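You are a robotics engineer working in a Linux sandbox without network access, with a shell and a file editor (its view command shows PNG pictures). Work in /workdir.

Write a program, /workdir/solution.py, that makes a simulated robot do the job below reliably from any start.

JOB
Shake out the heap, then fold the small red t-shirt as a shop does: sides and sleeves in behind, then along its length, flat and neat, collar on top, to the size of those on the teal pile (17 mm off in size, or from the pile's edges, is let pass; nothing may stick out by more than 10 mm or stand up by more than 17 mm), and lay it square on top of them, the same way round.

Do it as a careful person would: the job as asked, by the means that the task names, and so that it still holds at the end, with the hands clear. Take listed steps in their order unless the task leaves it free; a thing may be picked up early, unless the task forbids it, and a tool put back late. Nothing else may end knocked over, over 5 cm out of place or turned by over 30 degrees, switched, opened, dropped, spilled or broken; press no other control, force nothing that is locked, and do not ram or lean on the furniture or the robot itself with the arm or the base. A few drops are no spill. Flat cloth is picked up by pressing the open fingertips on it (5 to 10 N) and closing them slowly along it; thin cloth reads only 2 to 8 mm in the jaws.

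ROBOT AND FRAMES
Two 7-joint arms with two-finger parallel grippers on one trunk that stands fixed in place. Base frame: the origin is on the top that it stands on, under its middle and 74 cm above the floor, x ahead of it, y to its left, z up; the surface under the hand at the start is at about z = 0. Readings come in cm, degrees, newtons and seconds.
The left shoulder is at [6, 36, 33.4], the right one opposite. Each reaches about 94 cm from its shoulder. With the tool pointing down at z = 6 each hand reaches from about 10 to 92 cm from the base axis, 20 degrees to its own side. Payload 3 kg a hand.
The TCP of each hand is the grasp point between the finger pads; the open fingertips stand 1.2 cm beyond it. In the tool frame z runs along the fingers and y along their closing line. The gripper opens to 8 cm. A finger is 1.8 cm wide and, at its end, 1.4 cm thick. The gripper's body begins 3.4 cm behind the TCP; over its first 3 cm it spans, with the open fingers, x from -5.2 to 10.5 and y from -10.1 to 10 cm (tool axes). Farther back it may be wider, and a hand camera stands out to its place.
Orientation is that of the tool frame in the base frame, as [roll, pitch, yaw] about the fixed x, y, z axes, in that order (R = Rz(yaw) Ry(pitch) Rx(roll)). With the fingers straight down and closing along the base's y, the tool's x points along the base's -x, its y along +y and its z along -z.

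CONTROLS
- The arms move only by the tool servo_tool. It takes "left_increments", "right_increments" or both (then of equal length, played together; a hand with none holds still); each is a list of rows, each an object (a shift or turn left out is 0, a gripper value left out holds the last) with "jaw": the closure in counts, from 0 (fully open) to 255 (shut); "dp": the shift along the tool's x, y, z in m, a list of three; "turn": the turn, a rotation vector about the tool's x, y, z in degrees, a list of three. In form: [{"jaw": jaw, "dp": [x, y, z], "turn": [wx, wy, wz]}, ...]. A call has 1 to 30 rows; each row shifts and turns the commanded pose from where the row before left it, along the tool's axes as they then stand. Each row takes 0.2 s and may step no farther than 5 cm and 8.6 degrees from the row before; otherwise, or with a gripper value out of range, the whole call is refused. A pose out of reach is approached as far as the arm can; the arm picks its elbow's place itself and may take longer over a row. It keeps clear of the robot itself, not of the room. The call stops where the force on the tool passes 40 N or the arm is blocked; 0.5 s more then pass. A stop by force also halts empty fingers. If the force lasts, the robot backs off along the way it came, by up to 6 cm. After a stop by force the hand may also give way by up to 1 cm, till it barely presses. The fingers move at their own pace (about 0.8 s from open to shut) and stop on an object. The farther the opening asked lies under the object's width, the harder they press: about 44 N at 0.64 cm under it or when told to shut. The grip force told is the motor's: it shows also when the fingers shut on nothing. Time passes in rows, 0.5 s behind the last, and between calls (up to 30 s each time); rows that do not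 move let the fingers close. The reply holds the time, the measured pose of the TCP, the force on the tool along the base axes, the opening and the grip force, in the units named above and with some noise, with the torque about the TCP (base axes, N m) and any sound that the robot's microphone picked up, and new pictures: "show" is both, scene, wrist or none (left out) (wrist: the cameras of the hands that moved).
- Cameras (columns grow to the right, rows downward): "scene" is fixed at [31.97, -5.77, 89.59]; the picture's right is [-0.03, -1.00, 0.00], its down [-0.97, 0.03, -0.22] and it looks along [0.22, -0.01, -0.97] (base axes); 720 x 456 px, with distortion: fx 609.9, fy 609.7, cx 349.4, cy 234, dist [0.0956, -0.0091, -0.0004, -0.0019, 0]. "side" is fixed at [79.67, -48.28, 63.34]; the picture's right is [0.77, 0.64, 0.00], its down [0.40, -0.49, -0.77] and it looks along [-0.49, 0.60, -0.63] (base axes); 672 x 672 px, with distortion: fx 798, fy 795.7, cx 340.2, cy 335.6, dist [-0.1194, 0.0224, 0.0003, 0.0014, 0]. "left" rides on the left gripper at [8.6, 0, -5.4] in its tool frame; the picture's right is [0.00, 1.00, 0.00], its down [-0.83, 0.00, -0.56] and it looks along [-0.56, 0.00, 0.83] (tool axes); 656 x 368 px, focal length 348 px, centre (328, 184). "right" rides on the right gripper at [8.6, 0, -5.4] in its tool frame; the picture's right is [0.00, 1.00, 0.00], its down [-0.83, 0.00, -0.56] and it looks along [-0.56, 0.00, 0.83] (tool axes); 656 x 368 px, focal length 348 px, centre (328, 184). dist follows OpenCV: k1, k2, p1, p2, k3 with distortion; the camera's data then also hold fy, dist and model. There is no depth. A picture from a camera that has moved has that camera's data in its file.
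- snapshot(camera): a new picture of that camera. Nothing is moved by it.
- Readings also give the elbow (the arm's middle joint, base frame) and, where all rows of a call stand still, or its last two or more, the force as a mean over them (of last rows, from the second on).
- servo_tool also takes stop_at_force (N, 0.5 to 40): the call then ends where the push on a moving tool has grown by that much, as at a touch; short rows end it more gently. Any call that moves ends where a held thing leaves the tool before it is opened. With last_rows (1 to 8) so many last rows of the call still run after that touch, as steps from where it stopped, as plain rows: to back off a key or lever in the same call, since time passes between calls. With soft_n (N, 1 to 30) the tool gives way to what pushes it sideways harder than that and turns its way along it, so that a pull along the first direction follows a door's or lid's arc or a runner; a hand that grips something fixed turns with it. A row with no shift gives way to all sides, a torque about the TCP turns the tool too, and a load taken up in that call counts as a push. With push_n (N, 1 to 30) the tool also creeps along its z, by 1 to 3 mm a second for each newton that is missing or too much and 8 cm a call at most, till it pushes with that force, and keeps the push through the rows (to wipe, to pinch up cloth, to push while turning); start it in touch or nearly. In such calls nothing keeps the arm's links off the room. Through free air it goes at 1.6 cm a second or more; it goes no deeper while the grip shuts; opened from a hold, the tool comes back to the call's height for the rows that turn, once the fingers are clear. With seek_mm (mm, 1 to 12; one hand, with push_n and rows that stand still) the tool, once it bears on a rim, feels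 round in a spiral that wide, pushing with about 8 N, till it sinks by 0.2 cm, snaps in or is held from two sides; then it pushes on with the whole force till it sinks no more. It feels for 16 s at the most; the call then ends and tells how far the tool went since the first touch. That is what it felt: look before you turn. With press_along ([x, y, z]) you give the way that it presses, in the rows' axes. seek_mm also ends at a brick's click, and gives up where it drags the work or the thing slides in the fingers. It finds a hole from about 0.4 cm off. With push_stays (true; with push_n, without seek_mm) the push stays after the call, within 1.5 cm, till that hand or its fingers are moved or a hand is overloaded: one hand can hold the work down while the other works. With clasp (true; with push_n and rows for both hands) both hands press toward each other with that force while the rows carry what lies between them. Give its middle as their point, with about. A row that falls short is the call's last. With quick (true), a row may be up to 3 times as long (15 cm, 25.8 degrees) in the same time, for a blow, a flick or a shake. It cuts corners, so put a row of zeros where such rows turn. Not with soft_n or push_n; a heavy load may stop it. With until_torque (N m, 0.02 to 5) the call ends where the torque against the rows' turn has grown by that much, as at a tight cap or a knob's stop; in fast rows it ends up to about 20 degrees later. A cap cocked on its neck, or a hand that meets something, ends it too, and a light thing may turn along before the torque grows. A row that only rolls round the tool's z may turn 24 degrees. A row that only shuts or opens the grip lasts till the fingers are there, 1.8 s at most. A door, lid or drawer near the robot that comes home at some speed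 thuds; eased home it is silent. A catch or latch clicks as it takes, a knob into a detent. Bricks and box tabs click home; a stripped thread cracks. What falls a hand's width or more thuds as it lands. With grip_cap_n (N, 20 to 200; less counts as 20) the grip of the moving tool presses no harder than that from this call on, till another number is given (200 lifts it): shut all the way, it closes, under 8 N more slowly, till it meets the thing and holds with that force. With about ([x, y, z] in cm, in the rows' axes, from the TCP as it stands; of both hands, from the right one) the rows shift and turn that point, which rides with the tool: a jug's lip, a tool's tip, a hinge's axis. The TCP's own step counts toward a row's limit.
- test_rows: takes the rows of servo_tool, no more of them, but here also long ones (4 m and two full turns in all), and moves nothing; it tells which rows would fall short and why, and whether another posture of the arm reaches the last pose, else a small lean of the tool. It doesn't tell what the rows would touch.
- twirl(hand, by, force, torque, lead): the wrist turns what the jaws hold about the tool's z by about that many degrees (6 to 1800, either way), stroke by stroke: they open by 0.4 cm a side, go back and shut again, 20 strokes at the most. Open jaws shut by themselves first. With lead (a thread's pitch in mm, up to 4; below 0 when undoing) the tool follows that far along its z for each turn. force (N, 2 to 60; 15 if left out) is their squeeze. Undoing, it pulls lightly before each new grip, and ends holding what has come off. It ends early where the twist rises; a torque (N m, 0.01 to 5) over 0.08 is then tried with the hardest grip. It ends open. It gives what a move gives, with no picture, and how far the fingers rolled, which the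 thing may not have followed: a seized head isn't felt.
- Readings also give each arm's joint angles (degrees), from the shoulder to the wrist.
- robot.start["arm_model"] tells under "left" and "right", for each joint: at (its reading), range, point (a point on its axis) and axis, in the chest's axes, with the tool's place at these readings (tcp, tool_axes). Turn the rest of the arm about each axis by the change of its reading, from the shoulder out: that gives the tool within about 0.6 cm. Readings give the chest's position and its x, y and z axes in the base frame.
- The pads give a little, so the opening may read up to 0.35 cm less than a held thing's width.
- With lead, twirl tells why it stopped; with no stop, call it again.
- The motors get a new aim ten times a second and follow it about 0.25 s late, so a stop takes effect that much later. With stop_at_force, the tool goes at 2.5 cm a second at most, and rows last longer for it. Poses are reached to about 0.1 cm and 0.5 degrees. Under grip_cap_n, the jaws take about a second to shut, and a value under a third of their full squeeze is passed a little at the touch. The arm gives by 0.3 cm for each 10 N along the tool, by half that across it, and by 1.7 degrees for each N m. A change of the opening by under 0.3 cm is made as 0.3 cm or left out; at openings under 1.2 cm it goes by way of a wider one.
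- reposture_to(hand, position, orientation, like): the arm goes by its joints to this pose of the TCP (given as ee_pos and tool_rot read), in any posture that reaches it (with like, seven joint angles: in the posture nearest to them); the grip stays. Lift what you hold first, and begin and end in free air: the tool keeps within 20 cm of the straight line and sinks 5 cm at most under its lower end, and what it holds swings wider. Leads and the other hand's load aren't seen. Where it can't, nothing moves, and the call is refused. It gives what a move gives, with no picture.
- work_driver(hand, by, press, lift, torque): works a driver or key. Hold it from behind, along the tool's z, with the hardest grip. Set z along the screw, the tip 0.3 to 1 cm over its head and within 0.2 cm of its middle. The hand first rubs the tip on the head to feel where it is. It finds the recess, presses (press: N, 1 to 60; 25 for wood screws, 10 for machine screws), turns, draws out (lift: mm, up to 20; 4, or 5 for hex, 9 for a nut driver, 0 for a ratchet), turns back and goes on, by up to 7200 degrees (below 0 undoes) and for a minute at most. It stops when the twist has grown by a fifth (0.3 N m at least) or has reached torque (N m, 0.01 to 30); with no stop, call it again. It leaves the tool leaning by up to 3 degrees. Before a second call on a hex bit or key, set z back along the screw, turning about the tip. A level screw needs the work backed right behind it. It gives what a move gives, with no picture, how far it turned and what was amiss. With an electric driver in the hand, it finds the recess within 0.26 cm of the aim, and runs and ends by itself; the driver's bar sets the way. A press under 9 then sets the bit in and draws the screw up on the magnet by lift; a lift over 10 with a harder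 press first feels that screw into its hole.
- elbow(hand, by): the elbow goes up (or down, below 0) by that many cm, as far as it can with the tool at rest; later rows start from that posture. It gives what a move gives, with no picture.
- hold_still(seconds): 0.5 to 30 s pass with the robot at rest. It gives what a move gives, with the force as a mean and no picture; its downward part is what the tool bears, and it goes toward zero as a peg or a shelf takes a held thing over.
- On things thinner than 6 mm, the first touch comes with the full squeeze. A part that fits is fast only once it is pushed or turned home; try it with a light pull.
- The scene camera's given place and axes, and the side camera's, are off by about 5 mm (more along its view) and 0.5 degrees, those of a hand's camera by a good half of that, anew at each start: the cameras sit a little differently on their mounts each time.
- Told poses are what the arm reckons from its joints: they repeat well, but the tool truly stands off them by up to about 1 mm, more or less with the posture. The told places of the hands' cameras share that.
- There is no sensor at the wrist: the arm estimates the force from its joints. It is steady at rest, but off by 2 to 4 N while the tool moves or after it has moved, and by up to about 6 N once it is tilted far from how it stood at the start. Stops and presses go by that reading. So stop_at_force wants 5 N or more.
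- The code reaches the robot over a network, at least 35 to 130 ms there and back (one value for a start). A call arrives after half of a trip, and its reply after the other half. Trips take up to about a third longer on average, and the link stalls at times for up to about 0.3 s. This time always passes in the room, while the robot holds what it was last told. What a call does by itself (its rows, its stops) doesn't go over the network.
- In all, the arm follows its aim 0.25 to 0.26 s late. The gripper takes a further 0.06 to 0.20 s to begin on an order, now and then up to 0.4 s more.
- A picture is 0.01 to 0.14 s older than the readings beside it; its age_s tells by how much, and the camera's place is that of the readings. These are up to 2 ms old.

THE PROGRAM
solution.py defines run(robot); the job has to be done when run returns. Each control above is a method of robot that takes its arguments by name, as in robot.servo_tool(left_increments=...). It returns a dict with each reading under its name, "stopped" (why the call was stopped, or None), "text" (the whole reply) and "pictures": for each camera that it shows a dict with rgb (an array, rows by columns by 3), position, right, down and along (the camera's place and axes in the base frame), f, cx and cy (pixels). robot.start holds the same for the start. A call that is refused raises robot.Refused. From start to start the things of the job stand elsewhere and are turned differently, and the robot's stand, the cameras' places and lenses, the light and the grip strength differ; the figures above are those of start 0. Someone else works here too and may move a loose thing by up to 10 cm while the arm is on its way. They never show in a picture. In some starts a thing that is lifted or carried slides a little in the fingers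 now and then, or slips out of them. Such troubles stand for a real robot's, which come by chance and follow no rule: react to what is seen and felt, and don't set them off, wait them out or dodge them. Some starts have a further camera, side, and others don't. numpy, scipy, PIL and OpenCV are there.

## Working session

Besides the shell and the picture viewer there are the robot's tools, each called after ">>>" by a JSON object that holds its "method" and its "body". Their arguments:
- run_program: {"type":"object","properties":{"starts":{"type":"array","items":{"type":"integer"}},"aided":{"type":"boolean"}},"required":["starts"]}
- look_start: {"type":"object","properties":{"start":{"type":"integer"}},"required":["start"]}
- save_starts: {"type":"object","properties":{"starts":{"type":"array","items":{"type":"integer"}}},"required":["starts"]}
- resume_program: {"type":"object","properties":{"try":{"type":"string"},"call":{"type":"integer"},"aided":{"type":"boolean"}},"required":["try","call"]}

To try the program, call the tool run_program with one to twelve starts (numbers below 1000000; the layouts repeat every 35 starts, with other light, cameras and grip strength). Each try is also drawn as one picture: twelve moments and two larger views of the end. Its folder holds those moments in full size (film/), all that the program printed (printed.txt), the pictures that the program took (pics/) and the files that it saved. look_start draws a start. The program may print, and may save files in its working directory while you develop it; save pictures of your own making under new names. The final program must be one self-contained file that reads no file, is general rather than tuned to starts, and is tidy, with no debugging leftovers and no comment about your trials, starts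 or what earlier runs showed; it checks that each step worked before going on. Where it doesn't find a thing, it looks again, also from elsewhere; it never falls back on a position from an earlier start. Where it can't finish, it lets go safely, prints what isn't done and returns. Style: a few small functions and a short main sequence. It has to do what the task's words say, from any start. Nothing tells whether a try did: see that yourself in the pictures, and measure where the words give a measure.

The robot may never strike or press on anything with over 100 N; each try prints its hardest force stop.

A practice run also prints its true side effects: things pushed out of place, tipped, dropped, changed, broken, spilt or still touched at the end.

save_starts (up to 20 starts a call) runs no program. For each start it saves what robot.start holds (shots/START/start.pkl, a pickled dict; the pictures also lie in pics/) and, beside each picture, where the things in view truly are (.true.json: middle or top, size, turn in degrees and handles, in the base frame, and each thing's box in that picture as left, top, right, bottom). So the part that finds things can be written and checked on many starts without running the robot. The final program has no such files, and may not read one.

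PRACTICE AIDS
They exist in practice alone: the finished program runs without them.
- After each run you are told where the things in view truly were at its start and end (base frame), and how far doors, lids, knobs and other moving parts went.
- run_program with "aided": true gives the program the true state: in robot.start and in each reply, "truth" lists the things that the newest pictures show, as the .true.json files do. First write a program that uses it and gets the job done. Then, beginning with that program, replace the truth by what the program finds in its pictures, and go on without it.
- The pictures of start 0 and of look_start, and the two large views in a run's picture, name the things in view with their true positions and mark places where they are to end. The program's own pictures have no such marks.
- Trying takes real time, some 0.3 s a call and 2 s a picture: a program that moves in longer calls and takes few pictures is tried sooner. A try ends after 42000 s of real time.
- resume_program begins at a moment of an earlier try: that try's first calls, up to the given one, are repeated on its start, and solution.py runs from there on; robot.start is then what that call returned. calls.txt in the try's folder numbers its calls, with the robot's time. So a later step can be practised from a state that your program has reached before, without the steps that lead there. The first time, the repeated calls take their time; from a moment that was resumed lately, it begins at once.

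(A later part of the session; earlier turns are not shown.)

>>> {"method": "run_program", "body": {"starts": [1,28,36,63,71,98,106,133,141,168,176,203], "aided": true}}

```text
start 1: the program ran to its end; ended at 97 s after 40 calls; force stops 0; side effects: child tee on the floor; picture: runs/021_start1/film.png
truly, at the start (base frame, cm): small red t-shirt middle [56.5, -6.6, 3.1], its own corners (two of the hem, then the upper outer ends) [[59.4, -4.7, 0.8], [56.7, -4.7, 0.1], [48.8, 0.4, 0.1], [61.6, -15.6, 0.2]], the middle of its top edge [52.7, -9.3, 0.2], 21% lying open; folded teal t-shirt middle [48.5, 34.9, 3.6], turned 112.0 degrees; folded teal t-shirt middle [47.7, 33.6, 1.5], turned 110.0 degrees; t-shirt tray middle [48.2, 34.3, 0.5], turned 111.0 degrees
truly, at the end (base frame, cm): small red t-shirt middle [52.8, -57.7, -72.6], its own corners (two of the hem, then the upper outer ends) [[67.7, -62.8, -72.1], [57.3, -74.7, -72.8], [47.5, -69.9, -72.4], [43.6, -48.6, -73.9]], the middle of its top edge [49.8, -46.7, -70.8], 36% lying open; folded teal t-shirt middle [47.7, 33.6, 1.5], turned 110.0 degrees; folded teal t-shirt middle [48.5, 34.9, 3.6], turned 112.0 degrees
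(25, -3, -20) 8

 (0, 0) 8(-0,-2) 3(0,-2) 7(0,2) | 4(-1,0) 1(-1,-0) | 
 (30, 40) 8(5,6) 9(2,15) X ut short: out of reach 8(2,16) | 9(3,4) 9(2,2) | 
 (50, 80) X it found no way there 12(4,2) | 8(4,5) 9(3,3) |

start 28: the program ran to its end; ended at 80 s after 39 calls; force stops 0; side effects: none; picture: runs/021_start28/film.png
truly, at the start (base frame, cm): small red t-shirt middle [59.1, -11.7, 3.1], its own corners (two of the hem, then the upper outer ends) [[61.4, -9.2, 0.8], [58.8, -9.8, 0.1], [49.9, -6.7, 0.1], [66.1, -19.3, 0.2]], the middle of its top edge [56.0, -15.2, 0.2], 21% lying open; folded teal t-shirt middle [49.7, 34.3, 3.6], turned 93.0 degrees; folded teal t-shirt middle [48.6, 34.5, 1.5], turned 90.0 degrees; t-shirt tray middle [49.2, 33.8, 0.5], turned 91.0 degrees
truly, at the end (base frame, cm): small red t-shirt middle [55.1, -50.2, 2.5], its own corners (two of the hem, then the upper outer ends) [[56.8, -47.0, 0.7], [54.1, -47.5, 0.1], [45.5, -44.7, 0.1], [62.1, -53.7, -2.1]], the middle of its top edge [51.6, -52.8, 0.2], 18% lying open; folded teal t-shirt middle [48.6, 34.5, 1.5], turned 90.0 degrees; t-shirt tray middle [49.2, 33.8, 0.5], turned 91.0 degrees; folded teal t-shirt middle [49.7, 34.3, 3.6], turned 93.0 degrees
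(25, 0, -40) 0

 (0, 0) 3(-0,4) 1(0,-1) 3(0,2) | 3(0,3) 1(1,-0) | 
 (30, 40) 4(4,2) 4(2,-0) 1(2,-0) | 4(2,0) 2(2,0) | 
 (50, 80) X it found no way there 9(5,-2) | X it found no way there 11(4,-2) |

start 36: the program ran to its end; ended at 83 s after 36 calls; force stops 0; side effects: child tee on the floor; picture: runs/021_start36/film.png
truly, at the start (base frame, cm): small red t-shirt middle [56.5, -6.6, 3.1], its own corners (two of the hem, then the upper outer ends) [[59.4, -4.7, 0.8], [56.7, -4.7, 0.1], [48.8, 0.4, 0.1], [61.6, -15.6, 0.2]], the middle of its top edge [52.7, -9.3, 0.2], 21% lying open; folded teal t-shirt middle [48.5, 34.9, 3.6], turned 112.0 degrees; folded teal t-shirt middle [47.7, 33.6, 1.5], turned 110.0 degrees; t-shirt tray middle [48.2, 34.3, 0.5], turned 111.0 degrees
truly, at the end (base frame, cm): small red t-shirt middle [54.4, -56.5, -72.8], its own corners (two of the hem, then the upper outer ends) [[68.2, -61.9, -73.1], [55.9, -72.8, -73.2], [51.3, -68.4, -72.1], [50.1, -48.6, -73.9]], the middle of its top edge [44.8, -45.8, -70.8], 40% lying open; folded teal t-shirt middle [47.7, 33.6, 1.5], turned 110.0 degrees; t-shirt tray middle [48.2, 34.3, 0.5], turned 111.0 degrees; folded teal t-shirt middle [48.5, 34.9, 3.6], turned 112.0 degrees
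(22, 0, -30) 8

 (0, 0) 1(-0,-7) 1(1,-5) 1(3,-6) | 5(-1,-0) 1(-1,-1) | 
 (30, 40) 9(4,10) 9(2,13) 9(2,13) | X it found no way there 13(2,-2) | 
 (50, 80) X it found no way there 12(4,-2) | X it found no way there 16(4,-2) |

start 63: the program ran to its end; ended at 82 s after 37 calls; force stops 0; side effects: none; picture: runs/021_start63/film.png
truly, at the start (base frame, cm): small red t-shirt middle [59.1, -11.7, 3.1], its own corners (two of the hem, then the upper outer ends) [[61.4, -9.2, 0.8], [58.8, -9.8, 0.1], [49.9, -6.7, 0.1], [66.1, -19.3, 0.2]], the middle of its top edge [56.0, -15.2, 0.2], 21% lying open; folded teal t-shirt middle [49.7, 34.3, 3.6], turned 93.0 degrees; folded teal t-shirt middle [48.7, 34.5, 1.5], turned 90.0 degrees; t-shirt tray middle [49.2, 33.8, 0.5], turned 91.0 degrees
truly, at the end (base frame, cm): small red t-shirt middle [55.2, -50.4, 2.5], its own corners (two of the hem, then the upper outer ends) [[56.8, -47.2, 0.8], [54.2, -47.7, 0.1], [45.5, -44.9, 0.1], [62.0, -53.4, -2.3]], the middle of its top edge [51.6, -53.0, 0.2], 19% lying open; folded teal t-shirt middle [49.7, 34.3, 3.6], turned 93.0 degrees; folded teal t-shirt middle [48.7, 34.5, 1.5], turned 90.0 degrees; t-shirt tray middle [49.2, 33.8, 0.5], turned 91.0 degrees
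(25, -25, 45) 8

 (0, 0) X ut short: out of reach 3(2,-5) | 0(1,-1) 2(0,-0) | 
 (30, 40) 1(4,-6) X ut short: out of reach 0(4,-4) | 5(4,2) 4(1,1) | 
 (50, 80) X it found no way there 8(5,-1) | 8(6,5) 9(4,4) |

start 71: the program ran to its end; ended at 87 s after 36 calls; force stops 0; side effects: child tee on the floor; picture: runs/021_start71/film.png
truly, at the start (base frame, cm): small red t-shirt middle [56.5, -6.6, 3.1], its own corners (two of the hem, then the upper outer ends) [[59.4, -4.7, 0.8], [56.7, -4.7, 0.1], [48.8, 0.4, 0.1], [61.6, -15.6, 0.2]], the middle of its top edge [52.7, -9.3, 0.2], 21% lying open; folded teal t-shirt middle [48.5, 34.9, 3.6], turned 112.0 degrees; folded teal t-shirt middle [47.7, 33.6, 1.5], turned 110.0 degrees; t-shirt tray middle [48.2, 34.3, 0.5], turned 111.0 degrees
truly, at the end (base frame, cm): small red t-shirt middle [54.0, -56.7, -72.8], its own corners (two of the hem, then the upper outer ends) [[67.1, -62.7, -73.2], [58.2, -73.8, -73.8], [51.1, -67.9, -72.6], [47.3, -47.7, -73.9]], the middle of its top edge [40.8, -46.5, -73.6], 41% lying open; folded teal t-shirt middle [47.7, 33.6, 1.5], turned 110.0 degrees; t-shirt tray middle [48.2, 34.3, 0.5], turned 111.0 degrees; folded teal t-shirt middle [48.5, 34.9, 3.6], turned 112.0 degrees
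(25, 0, -40) 8

 (0, 0) 4(-1,9) 5(-0,-1) 1(2,-3) | 4(-1,1) 1(1,-3) | 
 (30, 40) 9(2,10) 9(1,-1) 1(3,-4) | X it found no way there 13(2,-2) | 
 (50, 80) X it found no way there 12(4,-2) | X it found no way there 15(3,-2) |

start 98: the program ran to its end; ended at 77 s after 36 calls; force stops 0; side effects: none; picture: runs/021_start98/film.png
truly, at the start (base frame, cm): small red t-shirt middle [59.1, -11.7, 3.1], its own corners (two of the hem, then the upper outer ends) [[61.4, -9.2, 0.8], [58.8, -9.8, 0.1], [49.9, -6.7, 0.1], [66.1, -19.3, 0.2]], the middle of its top edge [56.0, -15.2, 0.2], 21% lying open; folded teal t-shirt middle [49.7, 34.3, 3.6], turned 93.0 degrees; folded teal t-shirt middle [48.6, 34.5, 1.5], turned 90.0 degrees; t-shirt tray middle [49.2, 33.8, 0.5], turned 91.0 degrees
truly, at the end (base frame, cm): small red t-shirt middle [55.4, -50.4, 2.5], its own corners (two of the hem, then the upper outer ends) [[57.0, -47.1, 0.7], [54.4, -47.6, 0.1], [45.7, -44.9, 0.1], [62.3, -53.5, -2.3]], the middle of its top edge [51.8, -52.9, 0.2], 19% lying open; folded teal t-shirt middle [49.7, 34.3, 3.6], turned 93.0 degrees; folded teal t-shirt middle [48.6, 34.5, 1.5], turned 90.0 degrees; t-shirt tray middle [49.2, 33.8, 0.5], turned 91.0 degrees
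(30, -22, 20) 0

 (0, 0) X ut short: out of reach 3(-0,-0) | 1(0,0) 1(1,0) | 
 (30, 40) X ut short: out of reach 3(2,1) | 4(2,3) 3(2,2) | 
 (50, 80) X it found no way there 5(4,-2) | 4(3,5) 4(3,4) |

start 106: the program ran to its end; ended at 78 s after 35 calls; force stops 0; side effects: child tee on the floor; picture: runs/021_start106/film.png
truly, at the start (base frame, cm): small red t-shirt middle [56.5, -6.5, 3.1], its own corners (two of the hem, then the upper outer ends) [[59.4, -4.7, 0.8], [56.7, -4.6, 0.1], [48.8, 0.4, 0.1], [61.6, -15.6, 0.2]], the middle of its top edge [52.7, -9.3, 0.2], 21% lying open; folded teal t-shirt middle [48.5, 34.9, 3.6], turned 112.0 degrees; folded teal t-shirt middle [47.7, 33.6, 1.5], turned 110.0 degrees; t-shirt tray middle [48.2, 34.3, 0.5], turned 111.0 degrees
truly, at the end (base frame, cm): small red t-shirt middle [53.4, -56.5, -72.7], its own corners (two of the hem, then the upper outer ends) [[66.8, -62.3, -73.1], [57.6, -73.9, -73.7], [50.0, -69.3, -71.7], [46.4, -47.1, -73.9]], the middle of its top edge [46.6, -46.8, -68.7], 39% lying open; folded teal t-shirt middle [47.7, 33.6, 1.5], turned 110.0 degrees; t-shirt tray middle [48.2, 34.3, 0.5], turned 111.0 degrees; folded teal t-shirt middle [48.5, 34.9, 3.6], turned 112.0 degrees
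(18, 0, -30) 0

 (0, 0) 1(-3,4) 1(-1,-1) 3(0,2) | 4(1,4) 1(1,-1) | 
 (30, 40) X it found no way there 6(0,-2) | 4(3,1) 4(2,-0) | 
 (50, 80) X it found no way there 6(4,-2) | X it found no way there 11(4,-2) |

start 133: the program ran to its end; ended at 85 s after 53 calls; force stops 0; side effects: none; picture: runs/021_start133/film.png
truly, at the start (base frame, cm): small red t-shirt middle [59.1, -11.7, 3.1], its own corners (two of the hem, then the upper outer ends) [[61.4, -9.2, 0.8], [58.8, -9.8, 0.1], [49.9, -6.7, 0.1], [66.1, -19.3, 0.2]], the middle of its top edge [56.0, -15.2, 0.2], 21% lying open; folded teal t-shirt middle [49.7, 34.3, 3.6], turned 93.0 degrees; folded teal t-shirt middle [48.7, 34.5, 1.5], turned 90.0 degrees; t-shirt tray middle [49.2, 33.8, 0.5], turned 91.0 degrees
truly, at the end (base frame, cm): small red t-shirt middle [55.2, -50.2, 2.6], its own corners (two of the hem, then the upper outer ends) [[56.9, -46.8, 0.7], [54.2, -47.3, 0.1], [45.5, -44.8, 0.1], [62.3, -53.3, -2.0]], the middle of its top edge [51.7, -52.7, 0.2], 19% lying open; folded teal t-shirt middle [48.7, 34.5, 1.5], turned 90.0 degrees; t-shirt tray middle [49.2, 33.8, 0.5], turned 91.0 degrees; folded teal t-shirt middle [49.7, 34.3, 3.6], turned 93.0 degrees
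(18, 0, -30) 8

 (0, 0) X  way to the next place 29(-2,0) | 2(-2,-2) 1(-0,-2) | 
 (30, 40) X  way to the next place 29(-2,0) | X it found no way there 14(2,-2) | 
 (50, 80) X  way to the next place 29(-2,0) | X it found no way there 14(4,-2) |

start 141: the program ran to its end; ended at 84 s after 37 calls; force stops 0; side effects: child tee on the floor; picture: runs/021_start141/film.png
truly, at the start (base frame, cm): small red t-shirt middle [56.5, -6.5, 3.1], its own corners (two of the hem, then the upper outer ends) [[59.4, -4.7, 0.8], [56.7, -4.6, 0.1], [48.8, 0.4, 0.1], [61.6, -15.6, 0.2]], the middle of its top edge [52.7, -9.3, 0.2], 21% lying open; folded teal t-shirt middle [48.5, 34.9, 3.6], turned 112.0 degrees; folded teal t-shirt middle [47.7, 33.6, 1.5], turned 110.0 degrees; t-shirt tray middle [48.2, 34.3, 0.5], turned 111.0 degrees
truly, at the end (base frame, cm): small red t-shirt middle [53.5, -57.7, -72.7], its own corners (two of the hem, then the upper outer ends) [[69.7, -64.2, -72.9], [58.0, -75.6, -73.8], [49.6, -70.1, -72.5], [47.0, -48.3, -73.9]], the middle of its top edge [50.0, -48.6, -72.2], 39% lying open
(22, 0, -30) 0

 (0, 0) 1(-3,3) 1(-1,-1) 2(0,1) | 4(0,3) 1(1,-0) | 
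 (30, 40) X it found no way there 9(1,-2) | 4(3,1) 3(2,0) | 
 (50, 80) X it found no way there 8(4,-2) | 4(4,5) 4(3,3) |

start 168: the program ran to its end; ended at 81 s after 37 calls; force stops 0; side effects: none; picture: runs/021_start168/film.png
truly, at the start (base frame, cm): small red t-shirt middle [59.1, -11.7, 3.1], its own corners (two of the hem, then the upper outer ends) [[61.4, -9.2, 0.8], [58.8, -9.8, 0.1], [49.9, -6.7, 0.1], [66.1, -19.3, 0.2]], the middle of its top edge [56.0, -15.2, 0.2], 21% lying open; folded teal t-shirt middle [49.7, 34.3, 3.6], turned 93.0 degrees; folded teal t-shirt middle [48.7, 34.5, 1.5], turned 90.0 degrees; t-shirt tray middle [49.2, 33.8, 0.5], turned 91.0 degrees
truly, at the end (base frame, cm): small red t-shirt middle [55.6, -50.3, 2.5], its own corners (two of the hem, then the upper outer ends) [[57.1, -47.0, 0.8], [54.5, -47.4, 0.1], [45.9, -44.7, 0.1], [62.4, -53.6, -2.2]], the middle of its top edge [52.0, -52.9, 0.2], 18% lying open; folded teal t-shirt middle [49.7, 34.3, 3.6], turned 93.0 degrees; folded teal t-shirt middle [48.7, 34.5, 1.5], turned 90.0 degrees; t-shirt tray middle [49.2, 33.8, 0.5], turned 91.0 degrees
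(30, -22, 20) 8

 (0, 0) 1(-1,-6) X ut short: out of reach 0(-1,-6) | 1(-2,-2) 2(-1,-1) | 
 (30, 40) X ut short: out of reach 1(4,-4) | 8(3,2) 7(2,1) | 
 (50, 80) X it found no way there 11(4,-1) | 9(4,4) 9(3,3) |

start 176: the program ran to its end; ended at 78 s after 37 calls; force stops 0; side effects: child tee on the floor; picture: runs/021_start176/film.png
truly, at the start (base frame, cm): small red t-shirt middle [56.5, -6.5, 3.1], its own corners (two of the hem, then the upper outer ends) [[59.4, -4.7, 0.8], [56.7, -4.6, 0.1], [48.8, 0.4, 0.1], [61.6, -15.6, 0.2]], the middle of its top edge [52.7, -9.3, 0.2], 21% lying open; folded teal t-shirt middle [48.5, 34.9, 3.6], turned 112.0 degrees; folded teal t-shirt middle [47.7, 33.6, 1.5], turned 110.0 degrees; t-shirt tray middle [48.2, 34.3, 0.5], turned 111.0 degrees
truly, at the end (base frame, cm): small red t-shirt middle [53.7, -57.2, -72.7], its own corners (two of the hem, then the upper outer ends) [[69.1, -62.4, -72.4], [60.6, -73.8, -73.7], [50.8, -70.2, -72.2], [47.1, -48.0, -73.9]], the middle of its top edge [51.2, -49.0, -71.8], 37% lying open
(25, -3, -20) 0

 (0, 0) 4(-0,4) 1(-0,-0) 1(-0,2) | 1(0,0) 1(1,-0) | 
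 (30, 40) X it found no way there 8(2,-2) | 4(2,4) 4(2,2) | 
 (50, 80) X it found no way there 8(5,-2) | 4(4,5) 4(3,3) |

start 203: the program ran to its end; ended at 72 s after 34 calls; force stops 0; side effects: none; picture: runs/021_start203/film.png
truly, at the start (base frame, cm): small red t-shirt middle [59.1, -11.7, 3.1], its own corners (two of the hem, then the upper outer ends) [[61.4, -9.2, 0.8], [58.8, -9.8, 0.1], [49.9, -6.7, 0.1], [66.1, -19.3, 0.2]], the middle of its top edge [56.0, -15.2, 0.2], 21% lying open; folded teal t-shirt middle [49.7, 34.3, 3.6], turned 93.0 degrees; folded teal t-shirt middle [48.7, 34.5, 1.5], turned 90.0 degrees; t-shirt tray middle [49.2, 33.8, 0.5], turned 91.0 degrees
truly, at the end (base frame, cm): small red t-shirt middle [55.2, -50.5, 2.5], its own corners (two of the hem, then the upper outer ends) [[56.9, -47.3, 0.7], [54.3, -47.8, 0.1], [45.6, -45.0, 0.1], [62.1, -53.5, -2.3]], the middle of its top edge [51.6, -53.0, 0.2], 19% lying open; folded teal t-shirt middle [49.7, 34.3, 3.6], turned 93.0 degrees; folded teal t-shirt middle [48.7, 34.5, 1.5], turned 90.0 degrees; t-shirt tray middle [49.2, 33.8, 0.5], turned 91.0 degrees
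(25, -25, 45) 0

 (0, 0) X ut short: out of reach 2(-0,3) | X ut short: out of reach 1(-1,0) | 
 (30, 40) X it found no way there 7(3,-1) | 4(4,3) 2(2,2) | 
 (50, 80) X it found no way there 6(4,-2) | 4(4,5) 4(3,4) |
```

```bash
cd /workdir && ls src dev && wc -l src/*.py && cat src/a_head.py src/b_maps.py
```

```text
dev:
base0.py
base1.py
build.sh
claims
collect.py
devlog.py
e13.py
e15.py
e16.py
e18.py
e19.py
e20.py
e21.py
exp.py
exp_reach.py
fake.py
fk.py
geo.py
h.py
hooks.py
l.sh
looks.py
sheet0.py
sheet1.py
starts.py
t1.py
t10.py
t11.py
t12.py
t13.py
t14.py
t15.py
t16.py
t17.py
t18.py
t19.py
t2.py
t20.py
t3.py
t4.py
t5.py
t6.py
t7.py
t8.py
t9.py
v.py

src:
a_head.py
b_maps.py
c_arms.py
d_seeing.py
e_plans.py
f_hands.py
g_steps.py
   73 src/a_head.py
  118 src/b_maps.py
  280 src/c_arms.py
  218 src/d_seeing.py
  133 src/e_plans.py
  103 src/f_hands.py
  143 src/g_steps.py
 1068 total
"""Shake out a red t-shirt, fold it as a shop does and lay it on the teal pile.

Lengths are in cm and angles in degrees, in the robot's base frame. The shirt's own
coordinates are u (across, from the middle) and v (from the hem toward the collar).
"""
from collections import namedtuple
from contextlib import suppress
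from functools import reduce

import cv2
import numpy as np
from scipy.optimize import minimize
from scipy.spatial.transform import Rotation

LEFT, RIGHT = BOTH = (0, 1)
NAMES = ("left", "right")
SIDES = np.array([1, -1])


class Trouble(Exception):
    """A step did not come out as it should."""


class Missed(Trouble):
    """The fingers closed on nothing."""


def require(condition, complaint):
    if not condition:
        raise Trouble(complaint)


# ---------------------------------------------------------------- plane geometry

def norm(v):
    return np.linalg.norm(v, axis=-1)


def unit(v):
    v = np.asarray(v, float)
    return v / np.maximum(norm(v), 1e-9)[..., None]


def heading(v):
    return np.degrees(np.arctan2(v[..., 1], v[..., 0]))


def direction(angle):
    return np.stack([np.cos(np.radians(angle)), np.sin(np.radians(angle))], -1)


def wrap(angle, middle=0, period=360):
    return (angle - middle + period / 2) % period - period / 2 + middle


class Frame(namedtuple("Frame", "origin angle")):
    """Coordinates on the table: v runs along `angle` and u to the left of it."""

    def at(self, uv):
        uv = np.asarray(uv, float)
        return self.origin + uv[..., :1] * direction(self.angle + 90) + uv[..., 1:] * direction(self.angle)

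    def local(self, xy):
        return (xy - self.origin) @ direction(np.array([self.angle + 90, self.angle])).T


def trace(corners, step=1.0):
    """Evenly spaced points along a polyline."""
    corners = np.asarray(corners, float)
    run = np.r_[0, np.cumsum(norm(np.diff(corners, axis=0)))]
    at = np.linspace(0, run[-1], max(int(round(run[-1] / step)), 1) + 1)
    return np.stack([np.interp(at, run, column) for column in corners.T], -1)


# ---------------------------------------------------------------- pictures as maps of the table

CELL = 0.2
MAP_ORIGIN = np.array([-6.0, -76.0])
MAP_XY = (MAP_ORIGIN + CELL * np.stack(np.mgrid[:530, :760], -1)).astype(np.float32)
FINGER_ROW = 272  # below this row a hand camera sees its own fingers


def sample(picture, xy, z):
    """Colours that a hand camera saw at the points xy of height z, and whether it saw them."""
    ray = np.concatenate([xy, np.full(xy.shape[:-1] + (1,), z)], -1) - picture["position"]
    depth = np.maximum(ray @ picture["along"], 1e-3)
    column = picture["f"] * (ray @ picture["right"]) / depth + picture["cx"]
    row = picture["f"] * (ray @ picture["down"]) / depth + picture["cy"]
    seen = (column > 1) & (column < picture["rgb"].shape[1] - 2) & (row > 1) & (row < FINGER_ROW)
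    colours = cv2.remap(picture["rgb"].astype(np.float32), column.astype(np.float32), row.astype(np.float32),
                        cv2.INTER_LINEAR, borderMode=cv2.BORDER_REPLICATE)
    return colours + 1e-3, seen


def lookup(layer, xy):
    """A map's values at the points xy."""
    index = np.clip(np.rint((xy - MAP_ORIGIN) / CELL).astype(int), 0, np.array(layer.shape) - 1)
    return layer[index[..., 0], index[..., 1]]


def opened(mask, size):
    disc = cv2.getStructuringElement(cv2.MORPH_ELLIPSE, (int(size / CELL) | 1,) * 2)
    return cv2.morphologyEx(mask.astype(np.uint8), cv2.MORPH_OPEN, disc) > 0


def depth_in(mask):
    """Distance from a mask's edge: positive inside, negative outside."""
    inside, outside = (cv2.distanceTransform(np.pad(m, 1, constant_values=rim).astype(np.uint8), cv2.DIST_L2, 5)
                       for m, rim in ((mask, False), (~mask, True)))
    return CELL * np.where(mask, inside[1:-1, 1:-1] - 0.5, 0.5 - outside[1:-1, 1:-1])


def largest(mask, convex=False):
    """The largest patch of a mask, with its holes filled."""
    contours, _ = cv2.findContours(mask.astype(np.uint8), cv2.RETR_EXTERNAL, cv2.CHAIN_APPROX_NONE)
    patch = np.zeros(mask.shape, np.uint8)
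    if contours:
        contour = max(contours, key=cv2.contourArea)
        cv2.fillPoly(patch, [cv2.convexHull(contour) if convex else contour], 1)
    return patch > 0


def tints(colours):
    """Log ratios red to green and green to blue, which shadows hardly change."""
    return np.log(colours[..., 0] / colours[..., 1]), np.log(colours[..., 1] / colours[..., 2])


def balanced(picture, table):
    """The picture with its colours scaled so that the table's wood, which is bright and yellow, is neutral."""
    colours, seen = sample(picture, MAP_XY[::3, ::3], 0)
    wood = colours[seen & table[::3, ::3]]
    require(len(wood) > 50, "the table is not in view")
    wood = wood[wood[:, 1] >= 0.7 * np.percentile(wood[:, 1], 93)]
    wood = wood[tints(wood)[1] >= np.percentile(tints(wood)[1], 45)]
    return dict(picture, rgb=(picture["rgb"] + np.float32(4)) / np.median(wood, axis=0))


def is_red(colours):
    redness, yellowness = tints(colours)
    return redness - 0.5 * yellowness > 0.24


def is_teal(colours):
    return tints(colours)[0] < -0.42


def agreed(pictures, test, z, xy=MAP_XY):
    """Where the test holds at height z in every picture that shows the place."""
    passed, shown = np.ones(xy.shape[:2], bool), np.zeros(xy.shape[:2], bool)
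    for picture in pictures:
        colours, seen = sample(picture, xy, z)
        passed &= test(colours) | ~seen
        shown |= seen
    return passed & shown


def best_span(places, weights):
    """The interval of places, to the nearest half cm, whose weights have the greatest sum."""
    sums = np.r_[0, np.cumsum(np.bincount(np.rint(2 * (places - places.min())).astype(int), weights))]
    end = np.argmax(sums - np.minimum.accumulate(sums))
    return places.min() - 0.25 + np.array([np.argmin(sums[:end + 1]), end]) / 2


def best_rectangle(votes):
    """Mask of the rectangle that gathers the most votes."""
    xy, weights = MAP_XY[::4, ::4].reshape(-1, 2), votes[::4, ::4].ravel()
    found = []
    for angle in np.arange(0.5, 90):
        frame = Frame(np.zeros(2), angle)
        uv, spans = frame.local(xy), np.zeros((2, 2))
        within = weights > -np.inf
        for axis in (0, 1) * 3:
            spans[axis] = best_span(uv[:, axis], np.where(within, weights, 0) + 0.5 * (not spans.any()))
            within = (uv[:, axis] > spans[axis, 0]) & (uv[:, axis] < spans[axis, 1])
        found.append((weights[((uv > spans[:, 0]) & (uv < spans[:, 1])).all(1)].sum(), frame, spans))
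    _, frame, spans = max(found, key=lambda entry: entry[0])
    uv = frame.local(MAP_XY)
    return ((uv > spans[:, 0]) & (uv < spans[:, 1])).all(-1)


def find_table(pictures):
    """The table's top: the rectangle that is most like the wood right in front of the robot."""
    votes, shown = np.zeros(MAP_XY.shape[:2]), np.zeros(MAP_XY.shape[:2])
    for picture in pictures:
        colours, seen = sample(balanced(picture, norm(MAP_XY - (34, 0)) < 33), MAP_XY, 0)
        red, green, blue = np.moveaxis(cv2.blur(colours, (5, 5)), -1, 0)
        woodiness = 1.35 * np.minimum(1.06 * red, green) - blue
        vote = np.clip(8 * (woodiness / np.percentile(woodiness[seen], 96) - 0.66), -1, 1)
        votes += seen * np.where((red > 1.4 * green) | (green > 1.4 * red), -0.1, vote)
        shown += seen
    return best_rectangle(np.where(shown > 0, votes / np.maximum(shown, 1), -0.05))
```

```bash
cd /workdir && cat src/c_arms.py
```

```text
# ---------------------------------------------------------------- the arms: reach and clearance
# A pose is [x, y, z, yaw, tilt x, tilt y] of the fingertips. Untilted, the fingers point down, close across
# the yaw and have their camera behind them; the tilt is the way and the angle by which they point aside.
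# A station holds the poses of the left and the right hand, a path is an array of stations, and further
# leading axes hold alternative paths.

TIP = 1.2
CAMERA_PLACE = np.array([8.6, 0, -5.4 - TIP])
SHOULDERS = np.array([[6.0, 36.0, 33.4], [6.0, -36.0, 33.4]])
UPPER_ARM, FOREARM, WRIST_OFFSET, HAND_LENGTH = 32.7, 39.3, 8.8, 21.9
# The balls that stand for an arm. Three places and a radius each: for the upper arm along it, out of the elbow's
# crook and sideways; for the forearm likewise from the wrist back; for the hand in the tool's axes.
UPPER_BALLS = np.array([[0, 0, 6, 7], [0, 0, -6, 7], [15, 4, 0, 7.5], [32.7, 0, 5.5, 6.5], [32.7, 0, -5.5, 6.5]])
FORE_BALLS = np.array([[30, 6.3, 0, 6.5], [21, 4.5, 1.5, 7], [13, 2.8, 7.5, 3.7], [7, 1.5, 9, 3.3], [0, 0, 8, 5], [0, 0, 1, 5]])
HAND_BALLS = np.array([[0, 0, -25.4, 5], [0, 0, -20.5, 4.8], [0, 0, -14.5, 4.8], [0, 6.8, -8.5, 3.8], [0, -6.8, -8.5, 3.8],
                       [8, 0, -7, 3.2], [0, 0, -7.5, 4.5]])
BALL_RADII = np.concatenate([UPPER_BALLS, FORE_BALLS, HAND_BALLS])[:, 3]
UNDERSIDE = np.array([[x, y, -4.6] for x, y in ((-5.2, 0), (10.5, 0), (-3, 10), (3, 10), (-3, -10), (3, -10),
                                                (0, 5), (0, -5), (9, 3), (9, -3), (5, 0))])
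COLUMNS = np.array([[6.0, 36.0, 7.5], [6.0, -36.0, 7.5], [0.0, 0.0, 3.0]])  # x, y, radius
TILTS = np.vstack([(0, 0)] + [size * direction(np.arange(0, 360, 360 / count))
                              for size, count in ((10, 6), (20, 8), (32, 10), (45, 10))])  # along and across the yaw
COMFORT = 2.0  # a margin beyond this is worth nothing more

HOME = np.array([[42.0, 22, 44, -90, 0, 0], [42, -22, 44, 90, 0, 0]])


def poses(xy, z, yaw, tilt=np.zeros(2)):
    return np.stack(np.broadcast_arrays(xy[..., 0], xy[..., 1], z, yaw, tilt[..., 0], tilt[..., 1]), -1).astype(float)


def tool_axes(pose):
    """The tool's x, y and z axes as the rows of a matrix."""
    angle, way = np.radians(norm(pose[..., 4:]))[..., None], unit(pose[..., 4:])
    rows = []
    for level in (-direction(pose[..., 3]), direction(pose[..., 3] + 90)):
        part = (level * way).sum(-1, keepdims=True)
        rows.append(np.concatenate([level + part * (np.cos(angle) - 1) * way, part * np.sin(angle)], -1))
    return np.stack(rows + [np.concatenate([np.sin(angle) * way, -np.cos(angle)], -1)], -2)


def middle_yaw(hand, xy):
    """The yaw at which the last joint stands in the middle of its range."""
    return heading(xy - SHOULDERS[hand, :2]) - 45 * SIDES[hand]


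def square_to(axis, way):
    """The unit vector at right angles to an axis that is nearest to the given way."""
    return unit(way - (way * axis).sum(-1, keepdims=True) * axis)


def arm_at(hand, pose, room):
    """Middles of the balls that stand for an arm, and its margin of reach and of room for the hand."""
    shoulder, axes = SHOULDERS[hand], tool_axes(pose)
    along = axes[..., 2, :]
    top = pose[..., :3] - HAND_LENGTH * along
    offset = square_to(along, shoulder + (0, 0, 15) - top)
    wrist = top + WRIST_OFFSET * offset
    span, out = norm(wrist - shoulder), unit(wrist - shoulder)
    ahead = np.clip((span ** 2 + UPPER_ARM ** 2 - FOREARM ** 2) / (2 * span * UPPER_ARM), -1, 0.99)[..., None]
    upper = ahead * out + np.sqrt(1 - ahead ** 2) * square_to(out, np.array([0, 0, 1]))
    elbow = shoulder + UPPER_ARM * upper
    fore = unit(elbow - wrist)
    upper_axes = np.stack([upper, square_to(upper, -out), unit(np.cross(upper, out))], -2)
    fore_axes = np.stack([fore, square_to(fore, out), SIDES[hand] * np.cross(offset, along)], -2)
    balls = np.concatenate([shoulder + UPPER_BALLS[:, :3] @ upper_axes, wrist[..., None, :] + FORE_BALLS[:, :3] @ fore_axes,
                            pose[..., None, :3] + HAND_BALLS[:, :3] @ axes], -2)

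    twist = np.abs(pose[..., 3] - middle_yaw(hand, pose[..., :2]))
    bend = np.degrees(np.arccos(np.clip(-(fore * along).sum(-1), -1, 1)))
    columns = norm(balls[..., 9:, None, :2] - COLUMNS[:, :2]) - COLUMNS[:, 2] - BALL_RADII[9:, None]
    body = pose[..., None, :3] + UNDERSIDE @ axes
    over_pile = np.maximum(-lookup(room.pile_depth, body[..., :2]), 3 * (body[..., 2] - room.pile_top - 0.5))
    return balls, np.min([71 - span, span - 23, (155 - twist) / 5, (165 - bend) / 5, columns.min((-1, -2)),
                          elbow[..., 0] + 1, lookup(room.air_depth, balls[..., 10:, :2]).min(-1),
                          over_pile.min(-1), 4 * (body[..., 2].min(-1) - 0.8)], 0)


def gap_between(balls, others):
    squares = (balls ** 2).sum(-1)[..., None] + (others ** 2).sum(-1)[..., None, :] - 2 * balls @ others.swapaxes(-1, -2)
    return (np.sqrt(np.abs(squares)) - BALL_RADII - BALL_RADII[:, None]).min((-1, -2))


def margins(stations, room):
    """By how much each station is in reach and clear of the robot, the table and the pile."""
    found = []
    for part in np.array_split(stations.reshape(-1, 2, 6), stations.size // 12000 + 1):
        (left, left_margin), (right, right_margin) = (arm_at(hand, part[:, hand], room) for hand in BOTH)
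        found.append(np.min([left_margin, right_margin, gap_between(left, right)], 0))
    return np.concatenate(found).reshape(stations.shape[:-2])


def tilted(stations, room):
    """The stations with each hand at the tilt that gives the most room."""
    along, across = TILTS.T[:, :, None, None, None]
    across = np.where(stations[..., 2:3] < 4, 0, across)  # on the table both fingers have to touch
    options = np.repeat(stations[None], len(TILTS), 0)
    options[..., 4:] += along * direction(stations[..., 3]) + across * direction(stations[..., 3] + 90)
    arms = [arm_at(hand, options[..., hand, :], room) for hand in BOTH]
    costs, rows = 0.03 * np.moveaxis(norm((options - stations)[..., 4:]), -1, 0), np.arange(len(stations))
    picks = [(np.minimum(margin, COMFORT) - cost).argmax(0) for (_, margin), cost in zip(arms, costs)]
    for hand in BOTH * 2:
        balls, margin = arms[hand]
        gap = gap_between(balls, arms[1 - hand][0][picks[1 - hand], rows])
        picks[hand] = (1.5 * np.minimum(margin, COMFORT) + np.minimum(gap, COMFORT) - 2 * costs[hand]).argmax(0)
    return np.stack([options[picks[hand], rows, hand] for hand in BOTH], -2)


def eased(paths, room):
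    """The paths with the hands tilted where they are short of room, and each path's merit: its margin, less for tilts."""
    paths, found = paths.copy(), margins(paths, room)
    tight = np.argwhere((found < COMFORT) & (found.min(-1, keepdims=True) > -16))
    for first in range(0, len(tight), 60):
        index = tuple(tight[first:first + 60].T)
        paths[index] = tilted(paths[index], room)
        found[index] = margins(paths[index], room)
    return paths, np.minimum(found, 2 * COMFORT).min(-1) - 0.02 * norm(paths[..., 4:]).mean((-1, -2))


def best_of(paths, room, bonus=0):
    """The best of some alternative paths."""
    paths, merits = eased(np.asarray(paths), room)
    if merits.max() < -1.5:
        raise Trouble("the arms have no room for the next move")
    return paths[np.argmax(np.where(merits < min(merits.max(), 0), -np.inf, merits + bonus))]


def facing_hands(left, right, left_z, right_z, turn):
    """Stations with the hands facing each other; at no turn the left one is to the left of the right one."""
    inward = np.clip(1.8 * (22 - norm(left - right)), 0, 12)[..., None] * direction(turn - 90)
    return np.stack(np.broadcast_arrays(poses(left, left_z, turn - 90, inward), poses(right, right_z, turn + 90, -inward)), -2)


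def parked(room):
    """The station with both hands well aside."""
    spots = [poses(SHOULDERS[hand, :2] + 42 * direction(SIDES[hand] * np.arange(40, -41, -10)), 32, -45 * SIDES[hand])
             for hand in BOTH]
    return np.stack([spots[hand][np.argmax(np.minimum(arm_at(hand, spots[hand], room)[1], COMFORT))] for hand in BOTH])


def one_hand(hand, pose, room):
    """Stations with the other hand parked."""
    return np.where(np.arange(2)[:, None] == hand, pose[..., None, :], parked(room))


def swing(start, end, count=7):
    """Stations between two others, the hands turning about their middle."""
    k = np.linspace(0, 1, count + 2)[1:-1]
    path = start + k[:, None, None] * (end - start)
    first, last = (station[LEFT, :2] - station[RIGHT, :2] for station in (start, end))
    angles = [wrap(heading(line), station[:, 3].mean() + 90) for line, station in ((first, start), (last, end))]
    half = np.interp(k, (0, 1), (norm(first), norm(last)))[:, None] / 2 * direction(np.interp(k, (0, 1), angles))
    path[..., :2] = path[..., :2].mean(1, keepdims=True) + SIDES[:, None] * half[:, None]
    return path


def moved(station, by=(0, 0), z=None):
    """The station shifted over the table, and set to another height."""
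    station = station + np.r_[by, 0, 0, 0, 0]
    if z is not None:
        station[..., 2] = z
    return station


# ---------------------------------------------------------------- the arms: moving

class Rig:
    """The robot with its latest readings."""

    def __init__(self, robot):
        self.robot, self.now = robot, robot.start

    def tool(self, hand):
        turn = Rotation.from_euler("xyz", self.now[NAMES[hand] + "_tool_rot"], degrees=True)
        return np.array(self.now[NAMES[hand] + "_ee_pos"]), turn

    def pose(self, hand):
        place, turn = self.tool(hand)
        _, closing, along = turn.as_matrix().T
        tip, tilt = place + TIP * along, unit(along[:2]) * np.degrees(np.arccos(np.clip(-along[2], -1, 1)))
        untilted = tool_axes(poses(tip, 0, 0, tilt)) @ closing
        return poses(tip, tip[2], wrap(heading(untilted * (-1, 1, 1)) - 90, middle_yaw(hand, tip[:2])), tilt)

    def station(self):
        return np.stack([self.pose(hand) for hand in BOTH])

    def holds(self):
        return all(self.now[name + "_finger_gap"] > 0.08 for name in NAMES)

    def check_hold(self):
        require(self.holds(), "the cloth slipped out of the fingers")

    def rows(self, hand, path, jaws):
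        place, turn = self.tool(hand)
        rows = []
        for index, pose in enumerate(path[:, hand]):
            axes = tool_axes(pose)
            next_place, next_turn = pose[:3] - TIP * axes[2], Rotation.from_matrix(axes.T)
            rows.append({"dp": (turn.inv().apply(next_place - place) / 100).tolist(),
                         "turn": (turn.inv() * next_turn).as_rotvec(degrees=True).tolist()})
            if index in jaws:
                rows[-1]["jaw"] = int(round(255 * (1 - jaws[index] / 8)))
            place, turn = next_place, next_turn
        return rows

    def play(self, path, hands=BOTH, jaws=(), **options):
        """One call with a row for each station; jaws maps row numbers to openings."""
        rows = {NAMES[hand] + "_increments": self.rows(hand, np.asarray(path), jaws) for hand in hands}
        self.now = self.robot.servo_tool(**rows, **options)

    def go(self, *legs, hands=BOTH, step=4.6, opening=None, **options):
        """Move through stations and paths, and check that the hands got there."""
        path = np.concatenate([np.reshape(leg, (-1, 2, 6)) for leg in (self.station(),) + legs])
        moves = np.diff(path, axis=0)[:, hands]
        turning = (np.abs(moves[..., 3]) + 0.6 * norm(moves[..., 4:])) / 7 + norm(moves[..., 4:]) / 17
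        ends = np.r_[0, np.cumsum(np.maximum((norm(moves[..., :3]) + 0.15 * turning) / step, turning).max(1) + 1e-3)]
        at = np.linspace(0, ends[-1], int(ends[-1]) + 2)[1:]
        rows = np.stack([np.interp(at, ends, column) for column in path.reshape(-1, 12).T], -1).reshape(-1, 2, 6)
        for first in range(0, len(rows), 30):
            part = rows[first:first + 30]
            self.play(part, hands, () if opening is None or first else {0: opening}, **options)
            if self.now["stopped"] and "stop_at_force" in options:
                return
            if self.now["stopped"] or norm((self.station() - part[-1])[hands, :3]).max() > 2:
                raise Trouble("a move was cut short: %s" % (self.now["stopped"] or "out of reach"))

    def reposture(self, hand, pose, splay=(0, 0)):
        """Take one hand to a pose by the joints, with the elbow up; `splay` turns the elbow and the wrist outward."""
        axes, bearing = tool_axes(pose), heading(pose[:2] - SHOULDERS[hand, :2])
        like = np.array([-SIDES[hand] * bearing, 0, 0, 125, 0, 55, SIDES[hand] * (pose[3] - bearing)])
        self.now = self.robot.reposture_to(
            hand=NAMES[hand], position=(pose[:3] - TIP * axes[2]).tolist(),
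            orientation=Rotation.from_matrix(axes.T).as_euler("xyz", degrees=True).tolist(),
            like=(like + splay @ np.array([(-1, 0.6, 1, 0, 0, 0, 0), (0, 0, 0, 0, -1, 0, 1)])).tolist())
        if self.now["stopped"]:
            raise Trouble("a move was cut short: %s" % self.now["stopped"])

    def jump(self, goal, room):
        """Take the empty hands to a station in free air, one after the other."""
        here = self.station()
        if here[:, 2].min() < 15:
            raised = moved(here, 4 * unit(HOME[:, :2].mean(0) - here[:, :2].mean(0)), np.maximum(here[:, 2], 18))
            with suppress(Trouble):
                self.go(eased(raised[None], room)[0])
        halfway = margins(np.where(np.eye(2, dtype=bool)[..., None], goal, self.station()), room)
        first, aside = np.argmax(halfway), parked(room)
        plans = [[(hand, goal), (1 - hand, goal)] for hand in (first, 1 - first) if halfway[hand] > -3]
        plans += [[(1 - hand, aside), (hand, goal), (1 - hand, goal)] for hand in (first, 1 - first)]
        plans += [[(first, HOME), (1 - first, aside), (first, goal), (1 - first, goal)]]
        for plan in plans:
            with suppress(self.robot.Refused):
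                for hand, station in plan:
                    if np.abs(self.pose(hand) - station[hand]).max() > 2:
                        self.reposture(hand, station[hand])
                return
        raise Trouble("the arms find no way to the next place")

    def raise_elbows(self):
        for hand in BOTH:
            if norm(arm_at(hand, self.pose(hand), EMPTY_ROOM)[0][3:5].mean(0) - self.now[NAMES[hand] + "_elbow"]) > 9:
                with suppress(self.robot.Refused):
                    self.now = self.robot.elbow(hand=NAMES[hand], by=20)

    def travel(self, goal, room, height, *then, **options):
        """Go to a station by the clearest of several ways at the given height, and then on."""
        here, ways = self.station(), []
        start, end = (moved(station, z=np.maximum(station[:, 2], height)) for station in (here, goal))
        straight = start + np.linspace(0, 1, 9)[1:-1, None, None] * (end - start)
        for way in (straight, swing(start, end)):
            for detour in ((0, 0), HOME[:, :2].mean(0) - way[3, :, :2].mean(0), (10, 0)):
                ways.append(np.concatenate([[start], way + np.hanning(9)[1:-1, None, None] * np.r_[detour, 0, 0, 0, 0], [end]]))
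        spread = [norm(way[:, LEFT, :2] - way[:, RIGHT, :2]) for way in ways]
        strain = np.array([np.abs(line - np.linspace(line[0], line[-1], len(line))).max() for line in spread])
        self.go(best_of(ways, room, -0.3 * strain - np.tile((0, 0.8, 0.8), 2)), goal, *then, **options)

    def picture(self, hand):
        picture = self.robot.snapshot(camera=NAMES[hand])["pictures"][NAMES[hand]]
        return {key: np.asarray(picture[key]) for key in ("rgb", "position", "right", "down", "along", "f", "cx", "cy")}
```

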